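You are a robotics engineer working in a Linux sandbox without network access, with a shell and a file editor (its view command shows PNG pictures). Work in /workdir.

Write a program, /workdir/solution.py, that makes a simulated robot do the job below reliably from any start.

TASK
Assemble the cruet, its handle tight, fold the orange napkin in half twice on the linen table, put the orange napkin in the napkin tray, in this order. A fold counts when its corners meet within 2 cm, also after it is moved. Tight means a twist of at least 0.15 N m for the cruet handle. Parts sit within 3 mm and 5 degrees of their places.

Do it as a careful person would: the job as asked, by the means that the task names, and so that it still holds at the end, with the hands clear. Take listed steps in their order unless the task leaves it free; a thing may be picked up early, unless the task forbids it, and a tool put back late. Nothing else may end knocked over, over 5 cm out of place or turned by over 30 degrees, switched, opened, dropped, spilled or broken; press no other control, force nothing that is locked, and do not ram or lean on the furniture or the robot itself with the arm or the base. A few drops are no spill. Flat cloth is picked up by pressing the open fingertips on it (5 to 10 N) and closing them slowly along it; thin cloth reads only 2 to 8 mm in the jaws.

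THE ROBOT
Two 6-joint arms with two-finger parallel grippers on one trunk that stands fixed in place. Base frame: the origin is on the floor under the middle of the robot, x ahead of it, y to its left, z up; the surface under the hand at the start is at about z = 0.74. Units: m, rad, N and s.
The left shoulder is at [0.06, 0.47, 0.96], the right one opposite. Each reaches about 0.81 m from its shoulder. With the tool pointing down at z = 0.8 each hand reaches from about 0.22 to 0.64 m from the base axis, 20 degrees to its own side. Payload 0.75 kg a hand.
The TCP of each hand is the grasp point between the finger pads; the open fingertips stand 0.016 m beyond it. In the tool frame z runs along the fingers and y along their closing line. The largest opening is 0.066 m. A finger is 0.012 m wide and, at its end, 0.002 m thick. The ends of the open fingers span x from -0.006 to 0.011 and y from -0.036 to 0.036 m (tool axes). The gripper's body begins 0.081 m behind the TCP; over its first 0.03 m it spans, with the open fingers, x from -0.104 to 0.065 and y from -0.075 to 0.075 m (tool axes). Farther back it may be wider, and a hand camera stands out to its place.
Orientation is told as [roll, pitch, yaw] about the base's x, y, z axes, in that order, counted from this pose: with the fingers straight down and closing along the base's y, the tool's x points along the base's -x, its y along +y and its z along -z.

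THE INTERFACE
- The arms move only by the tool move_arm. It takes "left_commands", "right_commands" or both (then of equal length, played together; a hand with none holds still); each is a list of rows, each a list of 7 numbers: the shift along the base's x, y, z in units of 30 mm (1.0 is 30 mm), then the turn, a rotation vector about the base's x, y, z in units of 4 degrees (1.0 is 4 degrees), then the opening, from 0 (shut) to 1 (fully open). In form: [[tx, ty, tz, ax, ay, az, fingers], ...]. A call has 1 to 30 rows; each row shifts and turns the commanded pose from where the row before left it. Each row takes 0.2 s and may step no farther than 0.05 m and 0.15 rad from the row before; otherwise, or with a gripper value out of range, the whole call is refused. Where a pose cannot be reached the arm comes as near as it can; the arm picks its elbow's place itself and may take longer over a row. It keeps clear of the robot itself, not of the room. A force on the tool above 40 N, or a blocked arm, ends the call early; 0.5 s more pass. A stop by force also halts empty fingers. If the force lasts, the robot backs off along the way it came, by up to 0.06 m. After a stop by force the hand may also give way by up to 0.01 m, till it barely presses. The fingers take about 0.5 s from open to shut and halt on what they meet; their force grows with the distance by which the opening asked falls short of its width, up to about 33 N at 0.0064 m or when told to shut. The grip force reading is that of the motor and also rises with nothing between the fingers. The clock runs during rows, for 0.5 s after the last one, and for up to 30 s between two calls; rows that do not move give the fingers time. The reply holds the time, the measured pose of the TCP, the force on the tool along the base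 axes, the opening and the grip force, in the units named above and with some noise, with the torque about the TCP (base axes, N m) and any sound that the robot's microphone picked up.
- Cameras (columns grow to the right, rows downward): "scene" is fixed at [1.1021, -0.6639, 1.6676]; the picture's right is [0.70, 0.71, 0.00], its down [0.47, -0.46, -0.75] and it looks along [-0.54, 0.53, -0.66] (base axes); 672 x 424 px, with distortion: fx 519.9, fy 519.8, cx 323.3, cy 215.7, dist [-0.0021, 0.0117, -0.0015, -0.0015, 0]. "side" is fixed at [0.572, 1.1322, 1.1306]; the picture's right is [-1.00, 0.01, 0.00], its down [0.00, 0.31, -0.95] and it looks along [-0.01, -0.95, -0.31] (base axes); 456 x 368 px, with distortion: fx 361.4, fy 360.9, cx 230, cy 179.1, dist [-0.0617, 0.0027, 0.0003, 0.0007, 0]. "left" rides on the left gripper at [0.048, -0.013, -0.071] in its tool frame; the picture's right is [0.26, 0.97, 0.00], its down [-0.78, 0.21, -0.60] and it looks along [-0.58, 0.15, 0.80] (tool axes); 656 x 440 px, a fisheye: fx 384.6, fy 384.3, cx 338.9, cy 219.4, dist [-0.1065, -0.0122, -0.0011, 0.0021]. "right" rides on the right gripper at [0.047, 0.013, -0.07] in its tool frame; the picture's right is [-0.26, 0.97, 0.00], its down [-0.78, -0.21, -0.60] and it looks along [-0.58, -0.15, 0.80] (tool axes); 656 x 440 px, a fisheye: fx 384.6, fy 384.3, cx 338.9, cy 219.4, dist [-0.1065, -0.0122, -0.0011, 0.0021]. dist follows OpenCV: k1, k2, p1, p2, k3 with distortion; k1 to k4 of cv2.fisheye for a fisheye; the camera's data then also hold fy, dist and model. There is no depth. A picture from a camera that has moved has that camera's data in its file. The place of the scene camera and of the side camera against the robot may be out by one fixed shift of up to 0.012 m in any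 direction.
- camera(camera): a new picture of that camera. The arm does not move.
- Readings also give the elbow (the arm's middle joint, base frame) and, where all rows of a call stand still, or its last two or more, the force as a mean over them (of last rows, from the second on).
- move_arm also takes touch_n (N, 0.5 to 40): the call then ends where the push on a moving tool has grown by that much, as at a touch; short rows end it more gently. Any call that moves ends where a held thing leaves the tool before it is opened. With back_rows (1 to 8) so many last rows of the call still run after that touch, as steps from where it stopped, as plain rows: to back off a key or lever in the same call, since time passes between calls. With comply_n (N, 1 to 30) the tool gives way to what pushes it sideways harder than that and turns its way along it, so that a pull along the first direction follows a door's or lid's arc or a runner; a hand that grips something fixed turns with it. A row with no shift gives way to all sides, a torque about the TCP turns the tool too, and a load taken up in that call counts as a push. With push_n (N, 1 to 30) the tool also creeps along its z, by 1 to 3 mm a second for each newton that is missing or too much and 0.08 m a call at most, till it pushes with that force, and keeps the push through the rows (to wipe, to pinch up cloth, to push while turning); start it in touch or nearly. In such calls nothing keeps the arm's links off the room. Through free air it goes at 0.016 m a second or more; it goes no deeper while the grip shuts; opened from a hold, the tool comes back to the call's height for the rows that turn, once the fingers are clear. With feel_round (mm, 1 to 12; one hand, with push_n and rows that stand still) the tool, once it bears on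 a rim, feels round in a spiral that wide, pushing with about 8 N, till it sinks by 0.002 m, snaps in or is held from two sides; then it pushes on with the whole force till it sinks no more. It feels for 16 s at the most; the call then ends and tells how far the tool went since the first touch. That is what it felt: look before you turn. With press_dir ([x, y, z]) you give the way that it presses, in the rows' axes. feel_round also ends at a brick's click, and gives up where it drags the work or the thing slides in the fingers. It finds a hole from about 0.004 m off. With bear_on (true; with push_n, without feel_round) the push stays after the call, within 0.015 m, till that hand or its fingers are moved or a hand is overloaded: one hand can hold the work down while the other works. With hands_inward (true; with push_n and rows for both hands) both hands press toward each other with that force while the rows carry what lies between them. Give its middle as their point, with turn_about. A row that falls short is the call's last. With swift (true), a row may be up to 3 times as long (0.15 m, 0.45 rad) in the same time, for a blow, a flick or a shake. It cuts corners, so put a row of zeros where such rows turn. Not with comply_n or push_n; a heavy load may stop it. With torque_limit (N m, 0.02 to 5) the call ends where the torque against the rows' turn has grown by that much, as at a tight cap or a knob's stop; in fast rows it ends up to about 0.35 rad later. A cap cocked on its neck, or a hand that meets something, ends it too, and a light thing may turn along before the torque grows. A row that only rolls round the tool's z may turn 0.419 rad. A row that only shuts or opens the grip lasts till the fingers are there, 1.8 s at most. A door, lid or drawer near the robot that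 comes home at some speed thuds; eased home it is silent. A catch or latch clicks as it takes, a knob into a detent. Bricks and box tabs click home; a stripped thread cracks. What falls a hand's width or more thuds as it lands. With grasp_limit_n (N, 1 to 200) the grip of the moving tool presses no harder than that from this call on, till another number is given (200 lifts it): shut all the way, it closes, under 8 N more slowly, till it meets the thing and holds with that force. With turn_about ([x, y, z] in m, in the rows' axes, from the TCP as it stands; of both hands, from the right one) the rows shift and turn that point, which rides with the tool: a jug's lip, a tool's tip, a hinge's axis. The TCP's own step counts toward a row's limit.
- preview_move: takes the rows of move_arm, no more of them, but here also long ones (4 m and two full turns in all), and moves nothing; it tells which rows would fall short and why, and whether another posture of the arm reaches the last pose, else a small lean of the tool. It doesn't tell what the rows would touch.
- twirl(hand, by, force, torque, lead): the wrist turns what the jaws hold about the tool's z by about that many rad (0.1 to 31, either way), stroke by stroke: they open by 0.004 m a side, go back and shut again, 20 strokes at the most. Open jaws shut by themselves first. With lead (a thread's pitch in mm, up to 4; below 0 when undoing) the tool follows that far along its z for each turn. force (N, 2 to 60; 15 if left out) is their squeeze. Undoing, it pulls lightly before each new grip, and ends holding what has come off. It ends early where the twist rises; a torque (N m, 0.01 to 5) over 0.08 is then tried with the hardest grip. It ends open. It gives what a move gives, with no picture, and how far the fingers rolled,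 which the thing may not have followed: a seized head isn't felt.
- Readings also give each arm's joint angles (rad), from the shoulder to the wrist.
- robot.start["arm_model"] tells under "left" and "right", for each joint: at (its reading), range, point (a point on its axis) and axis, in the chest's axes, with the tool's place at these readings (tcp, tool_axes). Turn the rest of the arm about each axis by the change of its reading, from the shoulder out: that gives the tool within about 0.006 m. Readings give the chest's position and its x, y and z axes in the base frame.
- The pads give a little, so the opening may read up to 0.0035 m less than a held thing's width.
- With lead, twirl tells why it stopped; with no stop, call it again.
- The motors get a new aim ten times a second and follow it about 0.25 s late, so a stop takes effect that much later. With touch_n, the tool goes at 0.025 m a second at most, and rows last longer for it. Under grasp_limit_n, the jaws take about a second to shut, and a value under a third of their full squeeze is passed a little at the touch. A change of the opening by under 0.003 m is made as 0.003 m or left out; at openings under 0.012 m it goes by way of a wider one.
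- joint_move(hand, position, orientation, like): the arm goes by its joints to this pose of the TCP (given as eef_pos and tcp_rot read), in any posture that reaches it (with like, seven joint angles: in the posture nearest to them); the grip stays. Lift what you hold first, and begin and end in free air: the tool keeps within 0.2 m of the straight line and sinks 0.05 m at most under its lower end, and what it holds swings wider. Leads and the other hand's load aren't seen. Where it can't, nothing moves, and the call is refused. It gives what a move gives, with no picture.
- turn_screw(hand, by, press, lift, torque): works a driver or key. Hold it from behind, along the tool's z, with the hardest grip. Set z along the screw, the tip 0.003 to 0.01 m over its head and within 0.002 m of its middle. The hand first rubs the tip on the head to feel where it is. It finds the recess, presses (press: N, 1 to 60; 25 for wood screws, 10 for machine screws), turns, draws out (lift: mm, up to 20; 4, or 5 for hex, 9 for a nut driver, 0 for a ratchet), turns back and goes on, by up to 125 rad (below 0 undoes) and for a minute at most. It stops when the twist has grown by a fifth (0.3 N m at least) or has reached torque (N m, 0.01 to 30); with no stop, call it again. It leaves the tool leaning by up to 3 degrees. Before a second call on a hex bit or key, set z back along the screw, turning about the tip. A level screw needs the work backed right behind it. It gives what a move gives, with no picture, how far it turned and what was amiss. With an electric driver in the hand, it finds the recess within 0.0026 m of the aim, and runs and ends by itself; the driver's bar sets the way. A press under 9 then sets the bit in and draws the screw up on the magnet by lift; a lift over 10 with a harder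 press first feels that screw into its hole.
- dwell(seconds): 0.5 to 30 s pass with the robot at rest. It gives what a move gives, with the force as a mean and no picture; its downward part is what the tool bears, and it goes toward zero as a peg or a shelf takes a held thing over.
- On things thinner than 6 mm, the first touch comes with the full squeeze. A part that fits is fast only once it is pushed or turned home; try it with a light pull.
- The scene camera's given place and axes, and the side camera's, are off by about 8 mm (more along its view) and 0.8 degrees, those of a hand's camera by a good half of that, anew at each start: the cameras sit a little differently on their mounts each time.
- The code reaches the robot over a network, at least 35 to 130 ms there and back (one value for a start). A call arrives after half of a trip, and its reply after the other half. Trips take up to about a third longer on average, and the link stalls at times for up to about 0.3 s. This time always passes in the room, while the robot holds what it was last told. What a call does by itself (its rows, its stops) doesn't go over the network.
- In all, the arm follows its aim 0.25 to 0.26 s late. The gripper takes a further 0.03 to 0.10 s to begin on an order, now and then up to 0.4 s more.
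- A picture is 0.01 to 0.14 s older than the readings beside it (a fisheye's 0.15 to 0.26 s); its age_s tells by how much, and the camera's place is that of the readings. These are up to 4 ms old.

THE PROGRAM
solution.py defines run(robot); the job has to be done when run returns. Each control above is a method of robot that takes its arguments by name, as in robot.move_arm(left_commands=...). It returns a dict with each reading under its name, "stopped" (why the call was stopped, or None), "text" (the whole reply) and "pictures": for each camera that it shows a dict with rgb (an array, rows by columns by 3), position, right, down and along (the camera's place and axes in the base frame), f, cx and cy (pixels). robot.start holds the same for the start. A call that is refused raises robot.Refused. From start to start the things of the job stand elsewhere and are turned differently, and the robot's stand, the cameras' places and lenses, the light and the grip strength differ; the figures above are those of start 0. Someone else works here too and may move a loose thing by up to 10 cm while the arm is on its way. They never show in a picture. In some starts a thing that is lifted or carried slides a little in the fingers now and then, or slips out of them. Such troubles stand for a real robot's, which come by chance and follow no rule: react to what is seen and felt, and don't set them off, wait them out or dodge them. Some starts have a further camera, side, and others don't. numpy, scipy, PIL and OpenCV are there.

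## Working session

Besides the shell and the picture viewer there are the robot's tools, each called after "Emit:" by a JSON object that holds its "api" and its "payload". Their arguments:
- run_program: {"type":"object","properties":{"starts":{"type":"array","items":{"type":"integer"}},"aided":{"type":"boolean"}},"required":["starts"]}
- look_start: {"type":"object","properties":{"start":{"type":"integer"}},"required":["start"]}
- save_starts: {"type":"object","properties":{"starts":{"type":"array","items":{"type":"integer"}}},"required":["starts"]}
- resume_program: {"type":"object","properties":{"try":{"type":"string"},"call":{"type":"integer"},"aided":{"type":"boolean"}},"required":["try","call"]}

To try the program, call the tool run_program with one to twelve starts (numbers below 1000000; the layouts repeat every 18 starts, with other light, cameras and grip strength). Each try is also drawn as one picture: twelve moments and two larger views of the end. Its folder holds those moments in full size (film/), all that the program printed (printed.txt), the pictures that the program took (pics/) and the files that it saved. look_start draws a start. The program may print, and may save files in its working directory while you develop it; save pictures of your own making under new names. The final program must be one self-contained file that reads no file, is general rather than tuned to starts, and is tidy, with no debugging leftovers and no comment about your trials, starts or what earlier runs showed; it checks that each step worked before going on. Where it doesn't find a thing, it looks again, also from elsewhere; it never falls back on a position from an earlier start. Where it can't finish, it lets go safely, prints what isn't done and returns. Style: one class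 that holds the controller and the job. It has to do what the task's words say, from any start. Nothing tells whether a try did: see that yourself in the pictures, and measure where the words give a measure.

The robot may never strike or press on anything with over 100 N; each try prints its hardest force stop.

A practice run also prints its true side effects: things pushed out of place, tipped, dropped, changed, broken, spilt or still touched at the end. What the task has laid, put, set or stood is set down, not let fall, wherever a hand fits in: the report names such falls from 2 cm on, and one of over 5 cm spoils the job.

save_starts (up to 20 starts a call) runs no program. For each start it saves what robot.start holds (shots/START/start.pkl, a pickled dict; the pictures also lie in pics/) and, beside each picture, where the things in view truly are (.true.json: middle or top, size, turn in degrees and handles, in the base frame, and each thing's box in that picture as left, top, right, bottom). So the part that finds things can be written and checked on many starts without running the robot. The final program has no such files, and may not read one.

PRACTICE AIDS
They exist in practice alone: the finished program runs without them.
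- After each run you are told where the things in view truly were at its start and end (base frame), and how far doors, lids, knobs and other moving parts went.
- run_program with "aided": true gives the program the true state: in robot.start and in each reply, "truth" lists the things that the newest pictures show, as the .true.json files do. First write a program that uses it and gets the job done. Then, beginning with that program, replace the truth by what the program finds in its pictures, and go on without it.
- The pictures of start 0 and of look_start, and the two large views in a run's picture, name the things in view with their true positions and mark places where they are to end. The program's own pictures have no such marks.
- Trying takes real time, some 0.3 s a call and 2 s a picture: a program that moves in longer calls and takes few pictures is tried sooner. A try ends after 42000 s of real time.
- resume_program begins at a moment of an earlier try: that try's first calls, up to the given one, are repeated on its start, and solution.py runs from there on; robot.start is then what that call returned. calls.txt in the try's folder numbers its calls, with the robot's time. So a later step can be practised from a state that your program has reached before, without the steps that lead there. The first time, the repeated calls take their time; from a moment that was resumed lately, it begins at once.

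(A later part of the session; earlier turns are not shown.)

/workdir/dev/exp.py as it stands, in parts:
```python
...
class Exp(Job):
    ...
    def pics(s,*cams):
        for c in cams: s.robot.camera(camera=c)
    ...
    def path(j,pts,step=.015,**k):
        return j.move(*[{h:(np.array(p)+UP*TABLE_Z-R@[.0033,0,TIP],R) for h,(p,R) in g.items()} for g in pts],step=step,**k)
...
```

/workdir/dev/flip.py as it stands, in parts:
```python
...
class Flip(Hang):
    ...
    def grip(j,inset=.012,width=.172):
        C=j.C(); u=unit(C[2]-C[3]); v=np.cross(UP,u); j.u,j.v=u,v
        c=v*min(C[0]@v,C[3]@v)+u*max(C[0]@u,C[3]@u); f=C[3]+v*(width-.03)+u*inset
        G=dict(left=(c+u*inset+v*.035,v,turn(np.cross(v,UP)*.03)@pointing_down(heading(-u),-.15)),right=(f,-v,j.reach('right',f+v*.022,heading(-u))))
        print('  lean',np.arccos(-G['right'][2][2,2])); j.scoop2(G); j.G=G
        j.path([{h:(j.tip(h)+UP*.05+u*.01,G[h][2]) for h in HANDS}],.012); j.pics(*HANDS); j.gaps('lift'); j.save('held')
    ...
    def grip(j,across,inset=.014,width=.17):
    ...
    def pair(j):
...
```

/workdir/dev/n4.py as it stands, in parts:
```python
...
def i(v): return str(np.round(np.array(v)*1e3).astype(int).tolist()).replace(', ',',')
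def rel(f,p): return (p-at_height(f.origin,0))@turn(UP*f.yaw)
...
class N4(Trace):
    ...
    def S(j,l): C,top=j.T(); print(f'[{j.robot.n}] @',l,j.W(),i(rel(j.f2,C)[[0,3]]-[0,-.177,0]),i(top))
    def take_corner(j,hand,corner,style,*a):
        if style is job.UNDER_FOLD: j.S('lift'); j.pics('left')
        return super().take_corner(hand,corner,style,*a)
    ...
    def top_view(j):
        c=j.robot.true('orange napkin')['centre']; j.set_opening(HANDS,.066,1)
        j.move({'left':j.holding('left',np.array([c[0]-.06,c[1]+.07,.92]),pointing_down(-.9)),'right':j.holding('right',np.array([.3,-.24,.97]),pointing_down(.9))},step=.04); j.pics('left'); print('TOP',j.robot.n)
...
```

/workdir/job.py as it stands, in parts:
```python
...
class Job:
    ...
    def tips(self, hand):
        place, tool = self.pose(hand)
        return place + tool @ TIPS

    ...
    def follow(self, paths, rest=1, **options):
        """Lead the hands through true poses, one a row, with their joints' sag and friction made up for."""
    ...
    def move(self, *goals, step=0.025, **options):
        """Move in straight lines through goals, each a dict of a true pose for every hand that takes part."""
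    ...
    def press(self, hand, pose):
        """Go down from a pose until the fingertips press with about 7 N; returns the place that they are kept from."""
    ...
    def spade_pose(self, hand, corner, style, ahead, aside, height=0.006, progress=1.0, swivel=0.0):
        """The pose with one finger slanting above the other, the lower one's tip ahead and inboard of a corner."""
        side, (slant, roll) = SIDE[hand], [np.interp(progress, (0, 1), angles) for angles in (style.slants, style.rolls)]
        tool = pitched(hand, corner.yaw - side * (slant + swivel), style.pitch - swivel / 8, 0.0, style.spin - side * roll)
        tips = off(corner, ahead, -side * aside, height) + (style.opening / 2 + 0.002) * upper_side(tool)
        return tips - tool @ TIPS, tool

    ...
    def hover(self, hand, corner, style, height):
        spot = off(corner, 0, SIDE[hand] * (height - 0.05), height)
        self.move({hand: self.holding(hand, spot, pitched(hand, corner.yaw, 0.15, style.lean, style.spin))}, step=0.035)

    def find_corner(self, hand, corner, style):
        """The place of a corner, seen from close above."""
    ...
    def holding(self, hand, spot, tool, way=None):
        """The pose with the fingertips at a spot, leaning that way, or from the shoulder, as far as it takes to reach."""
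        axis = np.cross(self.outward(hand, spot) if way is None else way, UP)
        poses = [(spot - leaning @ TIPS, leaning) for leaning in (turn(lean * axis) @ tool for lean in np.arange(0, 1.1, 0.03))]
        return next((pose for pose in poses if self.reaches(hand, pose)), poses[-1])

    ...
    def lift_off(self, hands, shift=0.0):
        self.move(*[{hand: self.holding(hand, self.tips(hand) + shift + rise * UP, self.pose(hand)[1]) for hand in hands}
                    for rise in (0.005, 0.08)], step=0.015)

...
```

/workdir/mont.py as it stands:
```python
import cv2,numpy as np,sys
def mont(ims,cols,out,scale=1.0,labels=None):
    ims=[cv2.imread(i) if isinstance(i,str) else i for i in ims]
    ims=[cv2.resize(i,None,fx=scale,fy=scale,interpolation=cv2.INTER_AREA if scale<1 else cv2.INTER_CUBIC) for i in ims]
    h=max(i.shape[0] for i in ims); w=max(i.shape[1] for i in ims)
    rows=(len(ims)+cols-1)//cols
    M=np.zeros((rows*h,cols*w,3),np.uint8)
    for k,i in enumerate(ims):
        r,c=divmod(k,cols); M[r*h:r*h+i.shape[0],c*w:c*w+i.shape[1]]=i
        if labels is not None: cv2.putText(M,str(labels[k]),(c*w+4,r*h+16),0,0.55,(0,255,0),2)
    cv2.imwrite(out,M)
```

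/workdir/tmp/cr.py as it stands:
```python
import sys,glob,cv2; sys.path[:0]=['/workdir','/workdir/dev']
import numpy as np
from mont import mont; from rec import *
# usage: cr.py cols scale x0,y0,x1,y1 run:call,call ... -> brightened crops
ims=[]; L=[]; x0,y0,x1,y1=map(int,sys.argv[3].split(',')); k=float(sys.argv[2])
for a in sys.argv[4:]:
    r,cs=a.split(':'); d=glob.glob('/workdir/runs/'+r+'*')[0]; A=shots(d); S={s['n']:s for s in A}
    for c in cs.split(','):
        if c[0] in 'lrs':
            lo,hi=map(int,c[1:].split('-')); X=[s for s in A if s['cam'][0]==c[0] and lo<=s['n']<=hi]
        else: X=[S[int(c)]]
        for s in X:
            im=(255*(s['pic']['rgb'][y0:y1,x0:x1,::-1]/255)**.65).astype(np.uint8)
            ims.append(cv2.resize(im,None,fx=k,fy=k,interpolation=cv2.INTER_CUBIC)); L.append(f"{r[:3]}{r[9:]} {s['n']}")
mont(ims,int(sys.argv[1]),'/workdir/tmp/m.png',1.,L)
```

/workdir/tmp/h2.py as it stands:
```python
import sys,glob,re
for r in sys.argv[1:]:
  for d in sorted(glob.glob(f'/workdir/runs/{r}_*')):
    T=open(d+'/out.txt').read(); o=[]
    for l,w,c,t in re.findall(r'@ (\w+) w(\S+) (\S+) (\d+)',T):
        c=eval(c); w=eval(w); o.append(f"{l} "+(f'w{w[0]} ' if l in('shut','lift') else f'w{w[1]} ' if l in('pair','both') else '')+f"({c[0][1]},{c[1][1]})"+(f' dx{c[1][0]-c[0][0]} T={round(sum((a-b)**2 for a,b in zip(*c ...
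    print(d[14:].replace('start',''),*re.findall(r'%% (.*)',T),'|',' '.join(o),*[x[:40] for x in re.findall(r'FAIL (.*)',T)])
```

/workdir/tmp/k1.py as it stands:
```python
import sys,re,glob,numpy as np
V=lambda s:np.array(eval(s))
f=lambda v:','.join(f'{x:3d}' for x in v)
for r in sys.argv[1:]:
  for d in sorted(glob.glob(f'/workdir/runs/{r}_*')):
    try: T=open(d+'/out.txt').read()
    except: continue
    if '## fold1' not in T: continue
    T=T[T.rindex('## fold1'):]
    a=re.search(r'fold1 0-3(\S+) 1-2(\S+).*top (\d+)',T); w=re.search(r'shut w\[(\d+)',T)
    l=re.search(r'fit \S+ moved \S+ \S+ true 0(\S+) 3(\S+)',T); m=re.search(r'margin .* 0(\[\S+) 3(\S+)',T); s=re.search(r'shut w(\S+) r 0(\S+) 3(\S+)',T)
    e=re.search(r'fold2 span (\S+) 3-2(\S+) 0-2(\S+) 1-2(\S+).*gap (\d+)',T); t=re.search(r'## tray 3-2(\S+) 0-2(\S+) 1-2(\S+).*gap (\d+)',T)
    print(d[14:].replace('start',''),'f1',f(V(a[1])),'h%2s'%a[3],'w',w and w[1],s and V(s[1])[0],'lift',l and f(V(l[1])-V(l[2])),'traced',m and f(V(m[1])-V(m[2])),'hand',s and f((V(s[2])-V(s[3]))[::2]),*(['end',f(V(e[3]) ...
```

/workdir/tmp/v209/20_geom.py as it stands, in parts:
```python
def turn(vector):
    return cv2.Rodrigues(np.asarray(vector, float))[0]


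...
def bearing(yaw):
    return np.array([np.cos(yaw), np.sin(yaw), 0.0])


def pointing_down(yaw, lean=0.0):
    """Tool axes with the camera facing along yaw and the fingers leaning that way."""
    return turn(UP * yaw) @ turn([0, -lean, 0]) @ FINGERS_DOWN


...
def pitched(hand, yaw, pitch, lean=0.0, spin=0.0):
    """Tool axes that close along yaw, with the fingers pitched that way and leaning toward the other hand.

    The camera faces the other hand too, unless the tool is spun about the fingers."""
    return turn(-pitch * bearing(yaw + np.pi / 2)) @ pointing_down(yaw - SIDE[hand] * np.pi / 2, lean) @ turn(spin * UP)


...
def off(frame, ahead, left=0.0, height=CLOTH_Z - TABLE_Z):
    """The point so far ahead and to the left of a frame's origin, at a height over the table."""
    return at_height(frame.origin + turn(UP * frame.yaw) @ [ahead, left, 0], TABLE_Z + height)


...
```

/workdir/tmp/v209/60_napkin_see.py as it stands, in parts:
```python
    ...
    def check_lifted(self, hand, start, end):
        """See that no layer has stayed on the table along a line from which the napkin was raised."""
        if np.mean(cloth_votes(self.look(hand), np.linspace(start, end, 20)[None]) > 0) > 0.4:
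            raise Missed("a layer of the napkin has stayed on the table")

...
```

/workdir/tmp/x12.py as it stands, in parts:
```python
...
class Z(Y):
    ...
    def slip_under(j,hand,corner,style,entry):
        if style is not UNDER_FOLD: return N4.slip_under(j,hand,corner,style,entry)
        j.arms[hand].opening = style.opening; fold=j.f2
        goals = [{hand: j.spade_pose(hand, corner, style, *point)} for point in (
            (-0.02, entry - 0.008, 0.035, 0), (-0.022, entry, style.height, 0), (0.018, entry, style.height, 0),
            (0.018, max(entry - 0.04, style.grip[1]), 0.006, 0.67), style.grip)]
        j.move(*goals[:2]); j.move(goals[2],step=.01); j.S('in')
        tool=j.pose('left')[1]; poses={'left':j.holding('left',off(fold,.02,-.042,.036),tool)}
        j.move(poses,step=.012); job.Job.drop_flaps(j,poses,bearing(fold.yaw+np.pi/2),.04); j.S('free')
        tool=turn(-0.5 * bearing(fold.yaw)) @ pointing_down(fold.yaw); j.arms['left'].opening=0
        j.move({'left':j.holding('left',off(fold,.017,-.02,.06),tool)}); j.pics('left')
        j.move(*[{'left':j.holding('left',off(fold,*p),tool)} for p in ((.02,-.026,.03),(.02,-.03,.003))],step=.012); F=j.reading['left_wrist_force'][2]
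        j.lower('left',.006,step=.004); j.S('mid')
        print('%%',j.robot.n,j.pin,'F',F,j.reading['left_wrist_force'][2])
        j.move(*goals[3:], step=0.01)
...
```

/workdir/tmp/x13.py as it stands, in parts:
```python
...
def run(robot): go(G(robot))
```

Emit:
{"api": "run_program", "payload": {"starts": [67,72,80,81,88,75], "aided": true}}

```text
start 67: the program ran to its end; ended at 222 s after 175 calls; force stops 0; side effects: dinner napkin is still touched; picture: runs/225_start67/film.png
truly, at the start (base frame, m): salt pot middle [0.355, -0.272, 0.775], turned -90.0 degrees; pepper pot middle [0.355, -0.342, 0.775], turned -90.0 degrees; oregano pot middle [0.433, -0.45, 0.775], turned -90.0 degrees; mustard pot middle [0.352, -0.418, 0.775], turned -90.0 degrees; cruet column middle [0.5, -0.45, 0.771], turned -90.0 degrees; cruet handle middle [0.55, -0.42, 0.764], turned -90.0 degrees; orange napkin middle [0.399, -0.019, 0.741], its own corners [[0.197, 0.131, 0.741], [0.252, -0.22, 0.741], [0.599, -0.165, 0.741], [0.546, 0.177, 0.741]], 98% lying open; linen table top [0.545, -0.02, 0.74], turned -90.0 degrees; napkin tray top [0.445, 0.32, 0.745], turned -90.0 degrees; cruet tray middle [0.445, -0.36, 0.746], turned -90.0 degrees; cruet stand middle [0.489, -0.324, 0.783], turned -90.0 degrees
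truly, at the end (base frame, m): salt pot middle [0.355, -0.272, 0.775], turned -90.0 degrees; pepper pot middle [0.355, -0.342, 0.775], turned -90.0 degrees; oregano pot middle [0.433, -0.45, 0.775], turned -90.0 degrees; mustard pot middle [0.352, -0.418, 0.775], turned -90.0 degrees; cruet column middle [0.5, -0.45, 0.771], turned -90.0 degrees; cruet handle middle [0.55, -0.42, 0.764], turned -90.0 degrees; orange napkin middle [0.503, -0.028, 0.747], its own corners [[0.349, 0.047, 0.805], [0.583, -0.202, 0.741], [0.592, -0.208, 0.741], [0.349, 0.029, 0.815]], 47% lying open; linen table top [0.545, -0.02, 0.74], turned -90.0 degrees; napkin tray top [0.445, 0.32, 0.745], turned -90.0 degrees; napkin tray middle [0.445, 0.32, 0.755], turned -90.0 degrees; cruet stand middle [0.489, -0.324, 0.783], turned -90.0 degrees; cruet tray middle [0.445, -0.36, 0.746], turned -90.0 degrees

start 72: the program ran to its end; ended at 249 s after 191 calls; force stops 0; side effects: none; picture: runs/225_start72/film.png
truly, at the start (base frame, m): salt pot middle [0.355, -0.272, 0.775], turned -90.0 degrees; pepper pot middle [0.355, -0.342, 0.775], turned -90.0 degrees; oregano pot middle [0.433, -0.45, 0.775], turned -90.0 degrees; mustard pot middle [0.352, -0.418, 0.775], turned -90.0 degrees; cruet column middle [0.5, -0.45, 0.771], turned -90.0 degrees; cruet handle middle [0.55, -0.42, 0.764], turned -90.0 degrees; orange napkin middle [0.452, 0.001, 0.741], its own corners [[0.273, 0.178, 0.741], [0.278, -0.178, 0.741], [0.629, -0.172, 0.741], [0.625, 0.174, 0.741]], 98% lying open; linen table top [0.545, -0.02, 0.74], turned -90.0 degrees; napkin tray top [0.445, 0.32, 0.745], turned -90.0 degrees; cruet tray middle [0.445, -0.36, 0.746], turned -90.0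 degrees; cruet stand middle [0.489, -0.324, 0.783], turned -90.0 degrees; napkin tray middle [0.445, 0.32, 0.755], turned -90.0 degrees
truly, at the end (base frame, m): salt pot middle [0.355, -0.272, 0.775], turned -90.0 degrees; pepper pot middle [0.355, -0.342, 0.775], turned -90.0 degrees; oregano pot middle [0.433, -0.45, 0.775], turned -90.0 degrees; mustard pot middle [0.352, -0.418, 0.775], turned -90.0 degrees; cruet column middle [0.5, -0.45, 0.771], turned -90.0 degrees; cruet handle middle [0.55, -0.42, 0.764], turned -90.0 degrees; orange napkin middle [0.441, -0.06, 0.743], its own corners [[0.527, -0.148, 0.743], [0.501, -0.159, 0.741], [0.51, -0.156, 0.741], [0.515, -0.149, 0.743]], 26% lying open; linen table top [0.545, -0.02, 0.74], turned -90.0 degrees; napkin tray top [0.445, 0.32, 0.745], turned -90.0 degrees; cruet tray middle [0.445, -0.36, 0.746], turned -90.0 degrees; cruet stand middle [0.489, -0.324, 0.783], turned -90.0 degrees; napkin tray middle [0.445, 0.32, 0.755], turned -90.0 degrees

start 80: the program ran to its end; ended at 224 s after 159 calls; force stops 0; side effects: dinner napkin is still touched; picture: runs/225_start80/film.png
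truly, at the start (base frame, m): salt pot middle [0.355, -0.272, 0.775], turned -90.0 degrees; pepper pot middle [0.355, -0.342, 0.775], turned -90.0 degrees; oregano pot middle [0.433, -0.45, 0.775], turned -90.0 degrees; mustard pot middle [0.352, -0.418, 0.775], turned -90.0 degrees; cruet column middle [0.5, -0.45, 0.771], turned -90.0 degrees; cruet handle middle [0.55, -0.42, 0.764], turned -90.0 degrees; orange napkin middle [0.472, -0.046, 0.741], its own corners [[0.296, 0.134, 0.741], [0.296, -0.222, 0.741], [0.647, -0.221, 0.741], [0.647, 0.125, 0.741]], 97% lying open; linen table top [0.545, -0.02, 0.74], turned -90.0 degrees; napkin tray top [0.445, 0.32, 0.745], turned -90.0 degrees; cruet tray middle [0.445, -0.36, 0.746], turned -90.0 degrees; cruet stand middle [0.489, -0.324, 0.783], turned -90.0 degrees; napkin tray middle [0.445, 0.32, 0.755], turned -90.0 degrees
truly, at the end (base frame, m): salt pot middle [0.355, -0.272, 0.775], turned -90.0 degrees; pepper pot middle [0.355, -0.342, 0.775], turned -90.0 degrees; oregano pot middle [0.433, -0.45, 0.775], turned -90.0 degrees; mustard pot middle [0.352, -0.418, 0.775], turned -90.0 degrees; cruet column middle [0.5, -0.45, 0.771], turned -90.0 degrees; cruet handle middle [0.55, -0.42, 0.764], turned -90.0 degrees; orange napkin middle [0.5, -0.046, 0.756], its own corners [[0.349, 0.035, 0.742], [0.588, -0.212, 0.741], [0.599, -0.216, 0.741], [0.335, 0.015, 0.741]], 44% lying open; linen table top [0.545, -0.02, 0.74], turned -90.0 degrees; napkin tray top [0.445, 0.32, 0.745], turned -90.0 degrees; napkin tray middle [0.445, 0.32, 0.755], turned -90.0 degrees; cruet stand middle [0.489, -0.324, 0.783], turned -90.0 degrees; cruet tray middle [0.445, -0.36, 0.746], turned -90.0 degrees

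start 81: the program ran to its end; ended at 227 s after 181 calls; force stops 0; side effects: dinner napkin is still touched; picture: runs/225_start81/film.png
truly, at the start (base frame, m): salt pot middle [0.355, -0.272, 0.775], turned -90.0 degrees; pepper pot middle [0.355, -0.342, 0.775], turned -90.0 degrees; oregano pot middle [0.433, -0.45, 0.775], turned -90.0 degrees; mustard pot middle [0.352, -0.418, 0.775], turned -90.0 degrees; cruet column middle [0.5, -0.45, 0.771], turned -90.0 degrees; cruet handle middle [0.55, -0.42, 0.764], turned -90.0 degrees; orange napkin middle [0.502, -0.036, 0.741], its own corners [[0.314, 0.132, 0.741], [0.338, -0.223, 0.741], [0.688, -0.2, 0.741], [0.666, 0.146, 0.741]], 97% lying open; linen table top [0.545, -0.02, 0.74], turned -90.0 degrees; napkin tray top [0.445, 0.32, 0.745], turned -90.0 degrees; cruet stand middle [0.489, -0.324, 0.783], turned -90.0 degrees; cruet tray middle [0.445, -0.36, 0.746], turned -90.0 degrees; napkin tray middle [0.445, 0.32, 0.755], turned -90.0 degrees
truly, at the end (base frame, m): salt pot middle [0.355, -0.272, 0.775], turned -90.0 degrees; pepper pot middle [0.355, -0.342, 0.775], turned -90.0 degrees; oregano pot middle [0.433, -0.45, 0.775], turned -90.0 degrees; mustard pot middle [0.352, -0.418, 0.775], turned -90.0 degrees; cruet column middle [0.5, -0.45, 0.771], turned -90.0 degrees; cruet handle middle [0.55, -0.42, 0.764], turned -90.0 degrees; orange napkin middle [0.5, -0.037, 0.747], its own corners [[0.344, 0.036, 0.808], [0.579, -0.212, 0.741], [0.59, -0.217, 0.741], [0.345, 0.016, 0.816]], 48% lying open; linen table top [0.545, -0.02, 0.74], turned -90.0 degrees; napkin tray top [0.445, 0.32, 0.745], turned -90.0 degrees; napkin tray middle [0.445, 0.32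, 0.755], turned -90.0 degrees; cruet stand middle [0.489, -0.324, 0.783], turned -90.0 degrees; cruet tray middle [0.445, -0.36, 0.746], turned -90.0 degrees

start 88: the program ran to its end; ended at 264 s after 197 calls; force stops 0; side effects: none; picture: runs/225_start88/film.png
truly, at the start (base frame, m): salt pot middle [0.355, -0.272, 0.775], turned -90.0 degrees; pepper pot middle [0.355, -0.342, 0.775], turned -90.0 degrees; oregano pot middle [0.433, -0.45, 0.775], turned -90.0 degrees; mustard pot middle [0.352, -0.418, 0.775], turned -90.0 degrees; cruet column middle [0.5, -0.45, 0.771], turned -90.0 degrees; cruet handle middle [0.55, -0.42, 0.764], turned -90.0 degrees; orange napkin middle [0.471, -0.002, 0.741], its own corners [[0.286, 0.169, 0.741], [0.304, -0.187, 0.741], [0.654, -0.168, 0.741], [0.638, 0.178, 0.741]], 97% lying open; linen table top [0.545, -0.02, 0.74], turned -90.0 degrees; napkin tray top [0.445, 0.32, 0.745], turned -90.0 degrees; cruet tray middle [0.445, -0.36, 0.746], turned -90.0 degrees; cruet stand middle [0.489, -0.324, 0.783], turned -90.0 degrees
truly, at the end (base frame, m): salt pot middle [0.355, -0.272, 0.775], turned -90.0 degrees; pepper pot middle [0.355, -0.342, 0.775], turned -90.0 degrees; oregano pot middle [0.433, -0.45, 0.775], turned -90.0 degrees; mustard pot middle [0.352, -0.418, 0.775], turned -90.0 degrees; cruet column middle [0.5, -0.45, 0.771], turned -90.0 degrees; cruet handle middle [0.55, -0.42, 0.764], turned -90.0 degrees; orange napkin middle [0.439, -0.075, 0.743], its own corners [[0.516, -0.16, 0.747], [0.51, -0.17, 0.741], [0.513, -0.169, 0.741], [0.51, -0.166, 0.746]], 26% lying open; linen table top [0.545, -0.02, 0.74], turned -90.0 degrees; napkin tray top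 [0.445, 0.32, 0.745], turned -90.0 degrees; cruet tray middle [0.445, -0.36, 0.746], turned -90.0 degrees; cruet stand middle [0.489, -0.324, 0.783], turned -90.0 degrees; napkin tray middle [0.445, 0.32, 0.755], turned -90.0 degrees

start 75: the program ran to its end; ended at 238 s after 193 calls; force stops 0; side effects: none; picture: runs/225_start75/film.png
truly, at the start (base frame, m): salt pot middle [0.355, -0.272, 0.775], turned -90.0 degrees; pepper pot middle [0.355, -0.342, 0.775], turned -90.0 degrees; oregano pot middle [0.433, -0.45, 0.775], turned -90.0 degrees; mustard pot middle [0.352, -0.418, 0.775], turned -90.0 degrees; cruet column middle [0.5, -0.45, 0.771], turned -90.0 degrees; cruet handle middle [0.55, -0.42, 0.764], turned -90.0 degrees; orange napkin middle [0.42, -0.032, 0.741], its own corners [[0.253, 0.156, 0.741], [0.235, -0.199, 0.741], [0.586, -0.215, 0.741], [0.603, 0.131, 0.741]], 98% lying open; linen table top [0.545, -0.02, 0.74], turned -90.0 degrees; napkin tray top [0.445, 0.32, 0.745], turned -90.0 degrees; cruet tray middle [0.445, -0.36, 0.746], turned -90.0 degrees; cruet stand middle [0.489, -0.324, 0.783], turned -90.0 degrees; napkin tray middle [0.445, 0.32, 0.755], turned -90.0 degrees
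truly, at the end (base frame, m): salt pot middle [0.355, -0.272, 0.775], turned -90.0 degrees; pepper pot middle [0.355, -0.342, 0.775], turned -90.0 degrees; oregano pot middle [0.433, -0.45, 0.775], turned -90.0 degrees; mustard pot middle [0.352, -0.418, 0.775], turned -90.0 degrees; cruet column middle [0.5, -0.45, 0.771], turned -90.0 degrees; cruet handle middle [0.55, -0.42, 0.764], turned -90.0 degrees; orange napkin middle [0.441, -0.053, 0.743], its own corners [[0.524, -0.138, 0.745], [0.503, -0.153, 0.741], [0.512, -0.15, 0.741], [0.513, -0.139, 0.744]], 26% lying open; linen table top [0.545, -0.02, 0.74], turned -90.0 degrees; napkin tray top [0.445, 0.32, 0.745], turned -90.0 degrees; cruet tray middle [0.445, -0.36, 0.746], turned -90.0 degrees; cruet stand middle [0.489, -0.324, 0.783], turned -90.0 degrees; napkin tray middle [0.445, 0.32, 0.755], turned -90.0 degrees
```

```bash
cd /workdir; python3 tmp/k1.py 225; python3 tmp/h2.py 225; grep -h "@ flat\|@ lift" runs/225_*/out.txt | cut -c1-14 | tr '\n' ' '; cat > tmp/cb.py <<'E'
import sys,glob,re,subprocess
# cb.py cols scale box cam from to run starts... : pictures between two trace labels
c,k,box,cam,a,b,r=sys.argv[1:8]; A=[]
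for s in sys.argv[8:] or [d.split('start')[1] for d in sorted(glob.glob(f'/workdir/runs/{r}_*'))]:
    T=open(f'/workdir/runs/{r}_start{s}/out.txt').read(); f=lambda l,d:[int(x) for x in re.findall(r'\[(\d+)\] (?:@|##) '+l,T)] or [d]
    A.append(f'{r}_start{s}:{cam}{f(a,9999)[0]}-{f(b,9999)[0]+1}')
subprocess.run(['rm','-f','/workdir/tmp/m.png']); subprocess.run(['python3','/workdir/tmp/cr.py',c,k,box,*A])
E
python3 tmp/cb.py 5 1.0 170,120,550,370 l flat lift 225
```

```text
225_67 f1   2,  2 h10 w 31 31 lift  -9, 13 traced  -9, 14, -2 hand -16,  7
225_72 f1  -1,  4 h12 w 34 34 lift  -4, -1 traced  -5,  0,  7 hand  -9, -6 end  11,  4 g 28
225_75 f1   0,  4 h11 w 29 29 lift  -6,  1 traced  -6, -2,  6 hand  -8, -5 end  10,  4 g 26
225_80 f1   9,  5 h13 w 35 None lift -10, 17 traced  -1, 23,  1 hand None
225_81 f1   0,  1 h 8 w 31 31 lift  -8, 15 traced -11, 15,  5 hand -19,  6
225_88 f1  -2,  1 h 7 w 88 88 lift  -3,  2 traced  -6,  7,  4 hand  -9,  1 end   5,  7 g 13
225_67 [4,-1]w661 [-22,-1]w328 [-36,0]w157 [-64,2]w31 | flat (7,4) h10 shut w31 (-4,-15) h32 lift w31 (29,15) pair w20 (42,29) dx10 T=17 a corner of the napkin could not be grip
225_72 [-2,-1]w660 [-26,-1]w348 [-44,-1]w168 [-61,-1]w34 | flat (5,6) h12 shut w34 (2,4) h30 lift w31 (22,21) pair w21 (26,24) dx10 T=11 both w21 (47,47) dx11 T=12
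225_75 [-1,-1]w659 [-26,-2]w353 [-43,-1]w168 [-59,-1]w28 | flat (5,5) h11 shut w29 (4,2) h30 lift w29 (23,21) pair w22 (27,26) dx8 T=9 both w22 (47,47) dx10 T=10
225_80 [3,-1]w660 [-20,-1]w354 [-35,-1]w139 [-61,0]w35 | flat (10,2) h13 shut w35 (-1,-16) h20 lift w35 (33,15) a corner of the napkin could not be grip
225_81 [4,0]w660 [-19,0]w325 [-53,2]w167 [-60,4]w31 | flat (2,1) h8 shut w31 (-7,-17) h31 lift w31 (25,9) pair w19 (29,15) dx15 T=21 a corner of the napkin could not be grip
225_88 [5,0]w660 [-21,0]w348 [-41,0]w159 [-62,1]w88 | flat (4,6) h7 shut w88 (-14,-16) h22 lift w88 (7,6) pair w18 (13,7) dx7 T=9 both w18 (33,30) dx9 T=9
[123] @ flat w [139] @ lift w [123] @ flat w [139] @ lift w [124] @ flat w [139] @ lift w [122] @ flat w [138] @ lift w [130] @ flat w [146] @ lift w [126] @ flat w [141] @ lift w 
```

View /workdir/tmp/m.png

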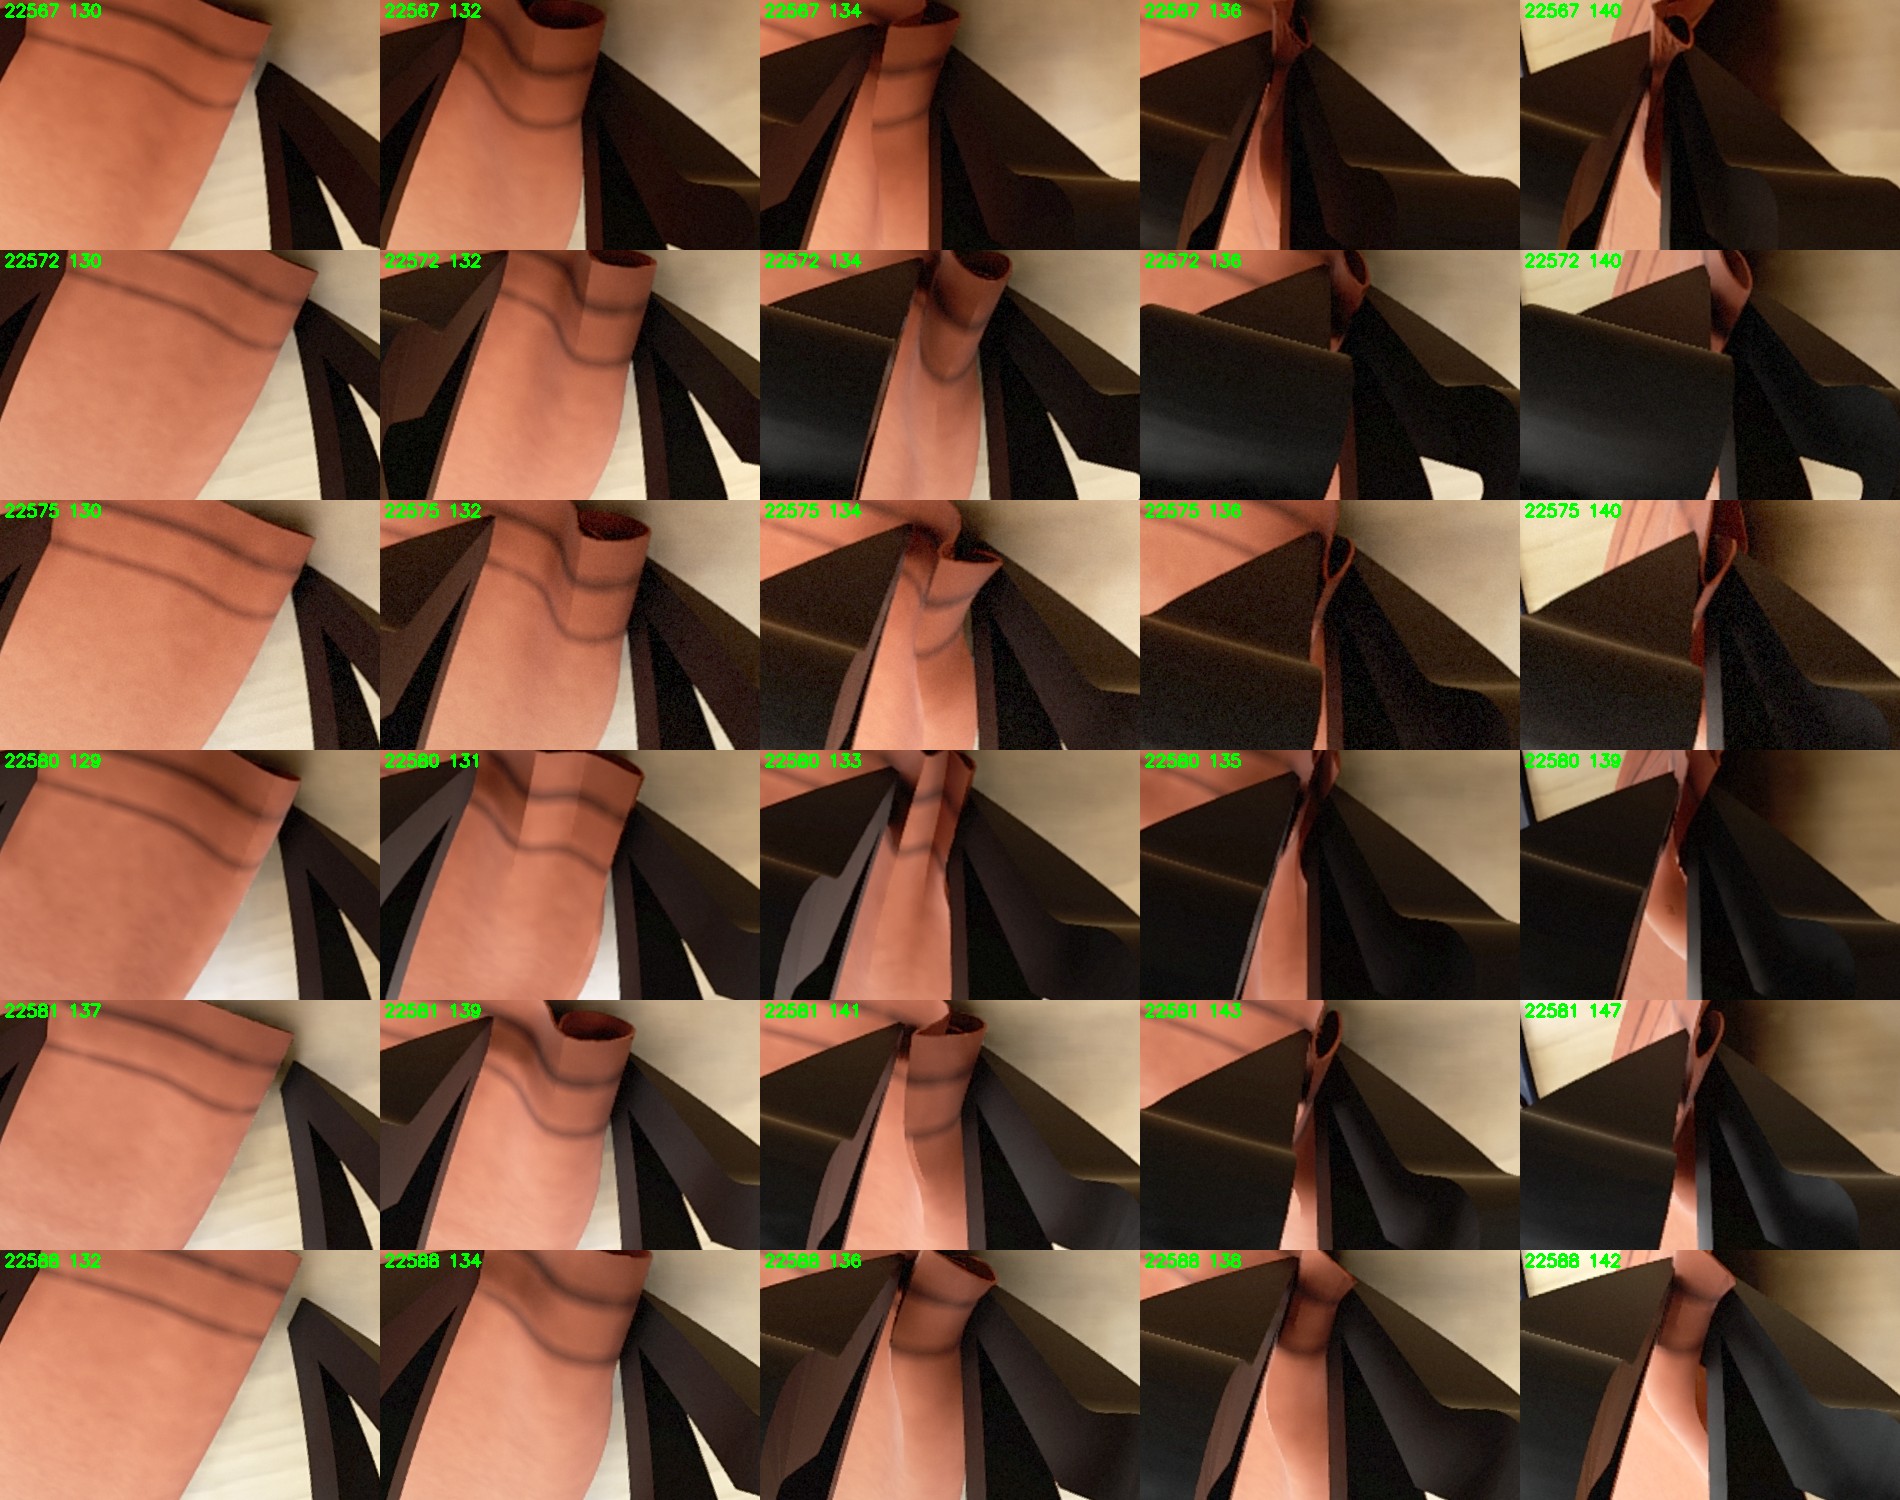

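```bash
cd /workdir && cat > dev/rk.py <<'E'
"""ruck experiments"""
from n4 import *
class Stop(Exception): pass
class R(N4):
    PUSH=.055; LEANS=(.3,.7); X=.02; Y=-.009; GAP=.033; BACK=.025
    def assemble_cruet(j): pass
    def on(j,fold,push,lean,z):
        return j.holding('left',off(fold,j.X,j.Y-push,z),turn(-lean*bearing(fold.yaw))@pointing_down(fold.yaw))
    def ruck(j,fold):
        h='left'; j.arms[h].opening=0; a,b=j.LEANS
        j.move({h:j.on(fold,0,a,.07)},{h:j.on(fold,0,a,.022)},step=.02)
        j.z=z=j.press(h,j.on(fold,0,a,.016))[2]-CLOTH_Z; j.pics(h); o=[i(rel(fold,j.tips(h)-UP*.74))]
        j.follow({h:[j.on(fold,p,l,z) for p,l in np.linspace((0,a),(j.PUSH,b),12)]},rest=2); j.pics(h)
        o.append(i(rel(fold,j.tips(h)-UP*.74))); print('%%',*o,j.reading['left_wrist_force'][2])
    def take_pair(j,fold,pair):
        j.f2=fold; fold.origin=j.find_corner('left',fold,UNDER_PAIR); j.S('flat'); j.ruck(fold); j.S('shut')
        y=rel(fold,j.tips('left'))[1]-j.GAP
        pair.origin=j.take_corner('right',pair,job.UNDER_FOLD,repeat(off(fold,0,y+job.UNDER_FOLD.gap))).origin
    def slip_under(j,hand,corner,style,entry):
        if style is not job.UNDER_FOLD: return N4.slip_under(j,hand,corner,style,entry)
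        j.arms[hand].opening = style.opening; fold=j.f2
        goals = [{hand: j.spade_pose(hand, corner, style, *point)} for point in (
            (-0.02, entry - 0.008, 0.035, 0), (-0.022, entry, style.height, 0), (0.018, entry, style.height, 0),
            (0.018, max(entry - 0.04, style.grip[1]), 0.006, 0.67), style.grip)]
        j.move(*goals[:2]); j.pics('left','right'); j.move(goals[2],step=.01); j.pics('left','right'); j.S('in')
        j.follow({'left':[j.on(fold,p,j.LEANS[1],j.z) for p in np.linspace(j.PUSH,j.PUSH-j.BACK-.016,6)]}); j.S('mid')
        j.move(*goals[3:], step=0.01)
    def take_fold(j, fold, pair):
        j.S('pair'); j.lift_off(['left'])
        tool = pitched("right", pair.yaw + UNDER_FOLD.slants[1] + UNDER_FOLD.swivel, 0.7, 0.0, -0.1)
        fold = Record(origin=off(fold, -0.015, -0.02), yaw=fold.yaw)
        j.hover("left", fold, UNDER_PAIR, 0.08)
        j.move({"right": j.holding("right", off(pair, 0.024, 0.046, 0.06), tool)}, step=0.01)
        j.check_lifted("right", off(pair, 0.025, 0.015), off(pair, 0.025, 0.045))
        j.take_corner("left", fold, UNDER_PAIR, repeat(off(pair, 0.004, 0.046))); j.S('both')
    def set_down(j):
        if j.stage: print('FAIL',sys.exc_info()[1]); raise Stop
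        super().set_down()
    def check_hold(j,hands):
        if j.stage==1 and hands=={'left'}: return
        super().check_hold(hands)
    def put_away(j): j.top_view(); raise Stop
def go(j):
    try: j.run()
    except Stop: pass
E
cat > tmp/x14.py <<'E'
import sys; sys.path[:0]=['/workdir/dev']
from rk import *
def run(robot): go(R(robot))
E
cp tmp/x14.py solution.py; python3 -c "import solution"; grep -n "def off\|def pitched\|def upper_side" -A6 src/20_geom.py src/60_napkin_see.py | cut -c1-170
```

```text
src/20_geom.py:50:def pitched(hand, yaw, pitch, lean=0.0, spin=0.0):
src/20_geom.py-51-    """Tool axes that close along yaw, with the fingers pitched that way and leaning toward the other hand.
src/20_geom.py-52-
src/20_geom.py-53-    The camera faces the other hand too, unless the tool is spun about the fingers."""
src/20_geom.py-54-    return turn(-pitch * bearing(yaw + np.pi / 2)) @ pointing_down(yaw - SIDE[hand] * np.pi / 2, lean) @ turn(spin * UP)
src/20_geom.py-55-
src/20_geom.py-56-
src/20_geom.py:57:def upper_side(tool):
src/20_geom.py-58-    """The way from the lower finger to the upper one."""
src/20_geom.py-59-    return tool[:, 1] * np.sign(tool[2, 1])
src/20_geom.py-60-
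src/20_geom.py-61-
src/20_geom.py:62:def off(frame, ahead, left=0.0, height=CLOTH_Z - TABLE_Z):
src/20_geom.py-63-    """The point so far ahead and to the left of a frame's origin, at a height over the table."""
src/20_geom.py-64-    return at_height(frame.origin + turn(UP * frame.yaw) @ [ahead, left, 0], TABLE_Z + height)
src/20_geom.py-65-
src/20_geom.py-66-
src/20_geom.py-67-def viewpoint(target, height, yaw, back):
src/20_geom.py-68-    """A tool pose at a height over the table from which the hand's camera sees a target."""
```

Emit:
{"api": "run_program", "payload": {"starts": [67,72,80,88], "aided": true}}

```text
start 67: the program ran to its end; ended at 211 s after 173 calls; force stops 0; side effects: dinner napkin is still touched; picture: runs/226_start67/film.png
truly, at the start (base frame, m): salt pot middle [0.355, -0.272, 0.775], turned -90.0 degrees; pepper pot middle [0.355, -0.342, 0.775], turned -90.0 degrees; oregano pot middle [0.433, -0.45, 0.775], turned -90.0 degrees; mustard pot middle [0.352, -0.418, 0.775], turned -90.0 degrees; cruet column middle [0.5, -0.45, 0.771], turned -90.0 degrees; cruet handle middle [0.55, -0.42, 0.764], turned -90.0 degrees; orange napkin middle [0.399, -0.019, 0.741], its own corners [[0.197, 0.131, 0.741], [0.252, -0.22, 0.741], [0.599, -0.165, 0.741], [0.546, 0.177, 0.741]], 98% lying open; linen table top [0.545, -0.02, 0.74], turned -90.0 degrees; napkin tray top [0.445, 0.32, 0.745], turned -90.0 degrees; cruet tray middle [0.445, -0.36, 0.746], turned -90.0 degrees; cruet stand middle [0.489, -0.324, 0.783], turned -90.0 degrees
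truly, at the end (base frame, m): salt pot middle [0.355, -0.272, 0.775], turned -90.0 degrees; pepper pot middle [0.355, -0.342, 0.775], turned -90.0 degrees; oregano pot middle [0.433, -0.45, 0.775], turned -90.0 degrees; mustard pot middle [0.352, -0.418, 0.775], turned -90.0 degrees; cruet column middle [0.5, -0.45, 0.771], turned -90.0 degrees; cruet handle middle [0.55, -0.42, 0.764], turned -90.0 degrees; orange napkin middle [0.508, -0.053, 0.741], its own corners [[0.314, -0.031, 0.741], [0.602, -0.219, 0.741], [0.609, -0.22, 0.741], [0.316, -0.033, 0.741]], 50% lying open; linen table top [0.545, -0.02, 0.74], turned -90.0 degrees; napkin tray top [0.445, 0.32, 0.745], turned -90.0 degrees; napkin tray middle [0.445, 0.32, 0.755], turned -90.0 degrees; cruet stand middle [0.489, -0.324, 0.783], turned -90.0 degrees; cruet tray middle [0.445, -0.36, 0.746], turned -90.0 degrees

start 72: the program ran to its end; ended at 220 s after 170 calls; force stops 0; side effects: dinner napkin is still touched; picture: runs/226_start72/film.png
truly, at the start (base frame, m): salt pot middle [0.355, -0.272, 0.775], turned -90.0 degrees; pepper pot middle [0.355, -0.342, 0.775], turned -90.0 degrees; oregano pot middle [0.433, -0.45, 0.775], turned -90.0 degrees; mustard pot middle [0.352, -0.418, 0.775], turned -90.0 degrees; cruet column middle [0.5, -0.45, 0.771], turned -90.0 degrees; cruet handle middle [0.55, -0.42, 0.764], turned -90.0 degrees; orange napkin middle [0.452, 0.001, 0.741], its own corners [[0.273, 0.178, 0.741], [0.278, -0.178, 0.741], [0.629, -0.172, 0.741], [0.625, 0.174, 0.741]], 98% lying open; linen table top [0.545, -0.02, 0.74], turned -90.0 degrees; napkin tray top [0.445, 0.32, 0.745], turned -90.0 degrees; cruet tray middle [0.445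, -0.36, 0.746], turned -90.0 degrees; cruet stand middle [0.489, -0.324, 0.783], turned -90.0 degrees; napkin tray middle [0.445, 0.32, 0.755], turned -90.0 degrees
truly, at the end (base frame, m): salt pot middle [0.355, -0.272, 0.775], turned -90.0 degrees; pepper pot middle [0.355, -0.342, 0.775], turned -90.0 degrees; oregano pot middle [0.433, -0.45, 0.775], turned -90.0 degrees; mustard pot middle [0.352, -0.418, 0.775], turned -90.0 degrees; cruet column middle [0.5, -0.45, 0.771], turned -90.0 degrees; cruet handle middle [0.55, -0.42, 0.764], turned -90.0 degrees; orange napkin middle [0.505, -0.052, 0.741], its own corners [[0.31, -0.022, 0.741], [0.591, -0.222, 0.741], [0.601, -0.221, 0.741], [0.315, -0.026, 0.741]], 50% lying open; linen table top [0.545, -0.02, 0.74], turned -90.0 degrees; napkin tray top [0.445, 0.32, 0.745], turned -90.0 degrees; napkin tray middle [0.445, 0.32, 0.755], turned -90.0 degrees; cruet stand middle [0.489, -0.324, 0.783], turned -90.0 degrees; cruet tray middle [0.445, -0.36, 0.746], turned -90.0 degrees

start 80: the program ran to its end; ended at 243 s after 185 calls; force stops 0; side effects: dinner napkin is still touched; picture: runs/226_start80/film.png
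truly, at the start (base frame, m): salt pot middle [0.355, -0.272, 0.775], turned -90.0 degrees; pepper pot middle [0.355, -0.342, 0.775], turned -90.0 degrees; oregano pot middle [0.433, -0.45, 0.775], turned -90.0 degrees; mustard pot middle [0.352, -0.418, 0.775], turned -90.0 degrees; cruet column middle [0.5, -0.45, 0.771], turned -90.0 degrees; cruet handle middle [0.55, -0.42, 0.764], turned -90.0 degrees; orange napkin middle [0.472, -0.046, 0.741], its own corners [[0.296, 0.134, 0.741], [0.296, -0.222, 0.741], [0.647, -0.221, 0.741], [0.647, 0.125, 0.741]], 97% lying open; linen table top [0.545, -0.02, 0.74], turned -90.0 degrees; napkin tray top [0.445, 0.32, 0.745], turned -90.0 degrees; cruet tray middle [0.445, -0.36, 0.746], turned -90.0 degrees; cruet stand middle [0.489, -0.324, 0.783], turned -90.0 degrees; napkin tray middle [0.445, 0.32, 0.755], turned -90.0 degrees
truly, at the end (base frame, m): salt pot middle [0.355, -0.272, 0.775], turned -90.0 degrees; pepper pot middle [0.355, -0.342, 0.775], turned -90.0 degrees; oregano pot middle [0.433, -0.45, 0.775], turned -90.0 degrees; mustard pot middle [0.352, -0.418, 0.775], turned -90.0 degrees; cruet column middle [0.5, -0.45, 0.771], turned -90.0 degrees; cruet handle middle [0.55, -0.42, 0.764], turned -90.0 degrees; orange napkin middle [0.493, -0.077, 0.741], its own corners [[0.299, -0.057, 0.741], [0.602, -0.243, 0.741], [0.601, -0.242, 0.741], [0.299, -0.055, 0.741]], 51% lying open; linen table top [0.545, -0.02, 0.74], turned -90.0 degrees; napkin tray top [0.445, 0.32, 0.745], turned -90.0 degrees; napkin tray middle [0.445, 0.32, 0.755], turned -90.0 degrees; cruet stand middle [0.489, -0.324, 0.783], turned -90.0 degrees; cruet tray middle [0.445, -0.36, 0.746], turned -90.0 degrees

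start 88: the program ran to its end; ended at 229 s after 177 calls; force stops 0; side effects: napkin tray is still touched; dinner napkin is still touched; picture: runs/226_start88/film.png
truly, at the start (base frame, m): salt pot middle [0.355, -0.272, 0.775], turned -90.0 degrees; pepper pot middle [0.355, -0.342, 0.775], turned -90.0 degrees; oregano pot middle [0.433, -0.45, 0.775], turned -90.0 degrees; mustard pot middle [0.352, -0.418, 0.775], turned -90.0 degrees; cruet column middle [0.5, -0.45, 0.771], turned -90.0 degrees; cruet handle middle [0.55, -0.42, 0.764], turned -90.0 degrees; orange napkin middle [0.471, -0.002, 0.741], its own corners [[0.286, 0.169, 0.741], [0.304, -0.187, 0.741], [0.654, -0.168, 0.741], [0.638, 0.178, 0.741]], 97% lying open; linen table top [0.545, -0.02, 0.74], turned -90.0 degrees; napkin tray top [0.445, 0.32, 0.745], turned -90.0 degrees; cruet tray middle [0.445, -0.36, 0.746], turned -90.0 degrees; cruet stand middle [0.489, -0.324, 0.783], turned -90.0 degrees
truly, at the end (base frame, m): salt pot middle [0.355, -0.272, 0.775], turned -90.0 degrees; pepper pot middle [0.355, -0.342, 0.775], turned -90.0 degrees; oregano pot middle [0.433, -0.45, 0.775], turned -90.0 degrees; mustard pot middle [0.352, -0.418, 0.775], turned -90.0 degrees; cruet column middle [0.5, -0.45, 0.771], turned -90.0 degrees; cruet handle middle [0.55, -0.42, 0.764], turned -90.0 degrees; orange napkin middle [0.504, -0.049, 0.741], its own corners [[0.31, -0.028, 0.741], [0.612, -0.215, 0.742], [0.612, -0.215, 0.741], [0.31, -0.027, 0.741]], 51% lying open; linen table top [0.545, -0.02, 0.74], turned -90.0 degrees; napkin tray top [0.446, 0.323, 0.745], turned -89.0 degrees; napkin tray middle [0.446, 0.323, 0.755], turned -89.0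 degrees; cruet stand middle [0.489, -0.324, 0.783], turned -90.0 degrees; cruet tray middle [0.445, -0.36, 0.746], turned -90.0 degrees
```

```bash
cd /workdir; python3 tmp/h2.py 226; sed -n '/@ flat/,/@ mid/p' runs/226_start88/out.txt | cut -c1-200; python3 tmp/cb.py 5 .58 0,0,656,440 l flat in 226
```

```text
226_67 [19,-10,1] [24,-62,2] 7.8 | flat (2,3) h6 shut w0 (-16,-16) h20 lift w0 (-16,-16) in (-16,-16) mid (-17,-16) dx2 T=2 in (-17,-16) mid (-17,-17) dx3 T=3 a corner of the napkin could not be grip
226_72 [19,-10,1] [25,-60,1] 9.1 | flat (5,6) h14 shut w0 (-14,-14) h18 lift w0 (-14,-14) in (-14,-14) mid (-15,-14) dx5 T=5 in (-15,-14) mid (-14,-14) dx6 T=6 a corner of the napkin could not be grip
226_80 [22,-9,1] [25,-63,2] 6.3 | flat (-1,4) h5 shut w0 (-43,-39) h12 lift w0 (-43,-39) in (-43,-39) mid (-22,-21) dx-2 T=2 in (-22,-21) mid (-21,-19) dx-1 T=2 anew [[50,175,45],[32,-179,36],[-1,-179, a corner of the napkin could not be grip
226_88 [23,-9,2] [24,-62,2] 6.9 | flat (5,8) h6 shut w0 (-38,-35) h12 lift w0 (-38,-35) in (-38,-35) mid (-18,-17) dx-1 T=1 in (-17,-16) mid (-17,-16) dx-1 T=1 a corner of the napkin could not be grip
[130] @ flat w[660,398] [[1,5,1],[-2,8,1]] 6
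%% [23,-9,2] [24,-62,2] 6.9
[139] @ shut w[0,398] [[23,-38,1],[20,-35,1]] 12
[140] @ lift w[0,398] [[23,-38,1],[20,-35,1]] 12
[143] fit 1.06 moved [14,-42] 150 true 0[0,2] 3[-2,6]
[150] @ in w[0,598] [[23,-38,1],[20,-35,1]] 12
[152] @ mid w[0,598] [[9,-18,1],[8,-17,1]] 6
```

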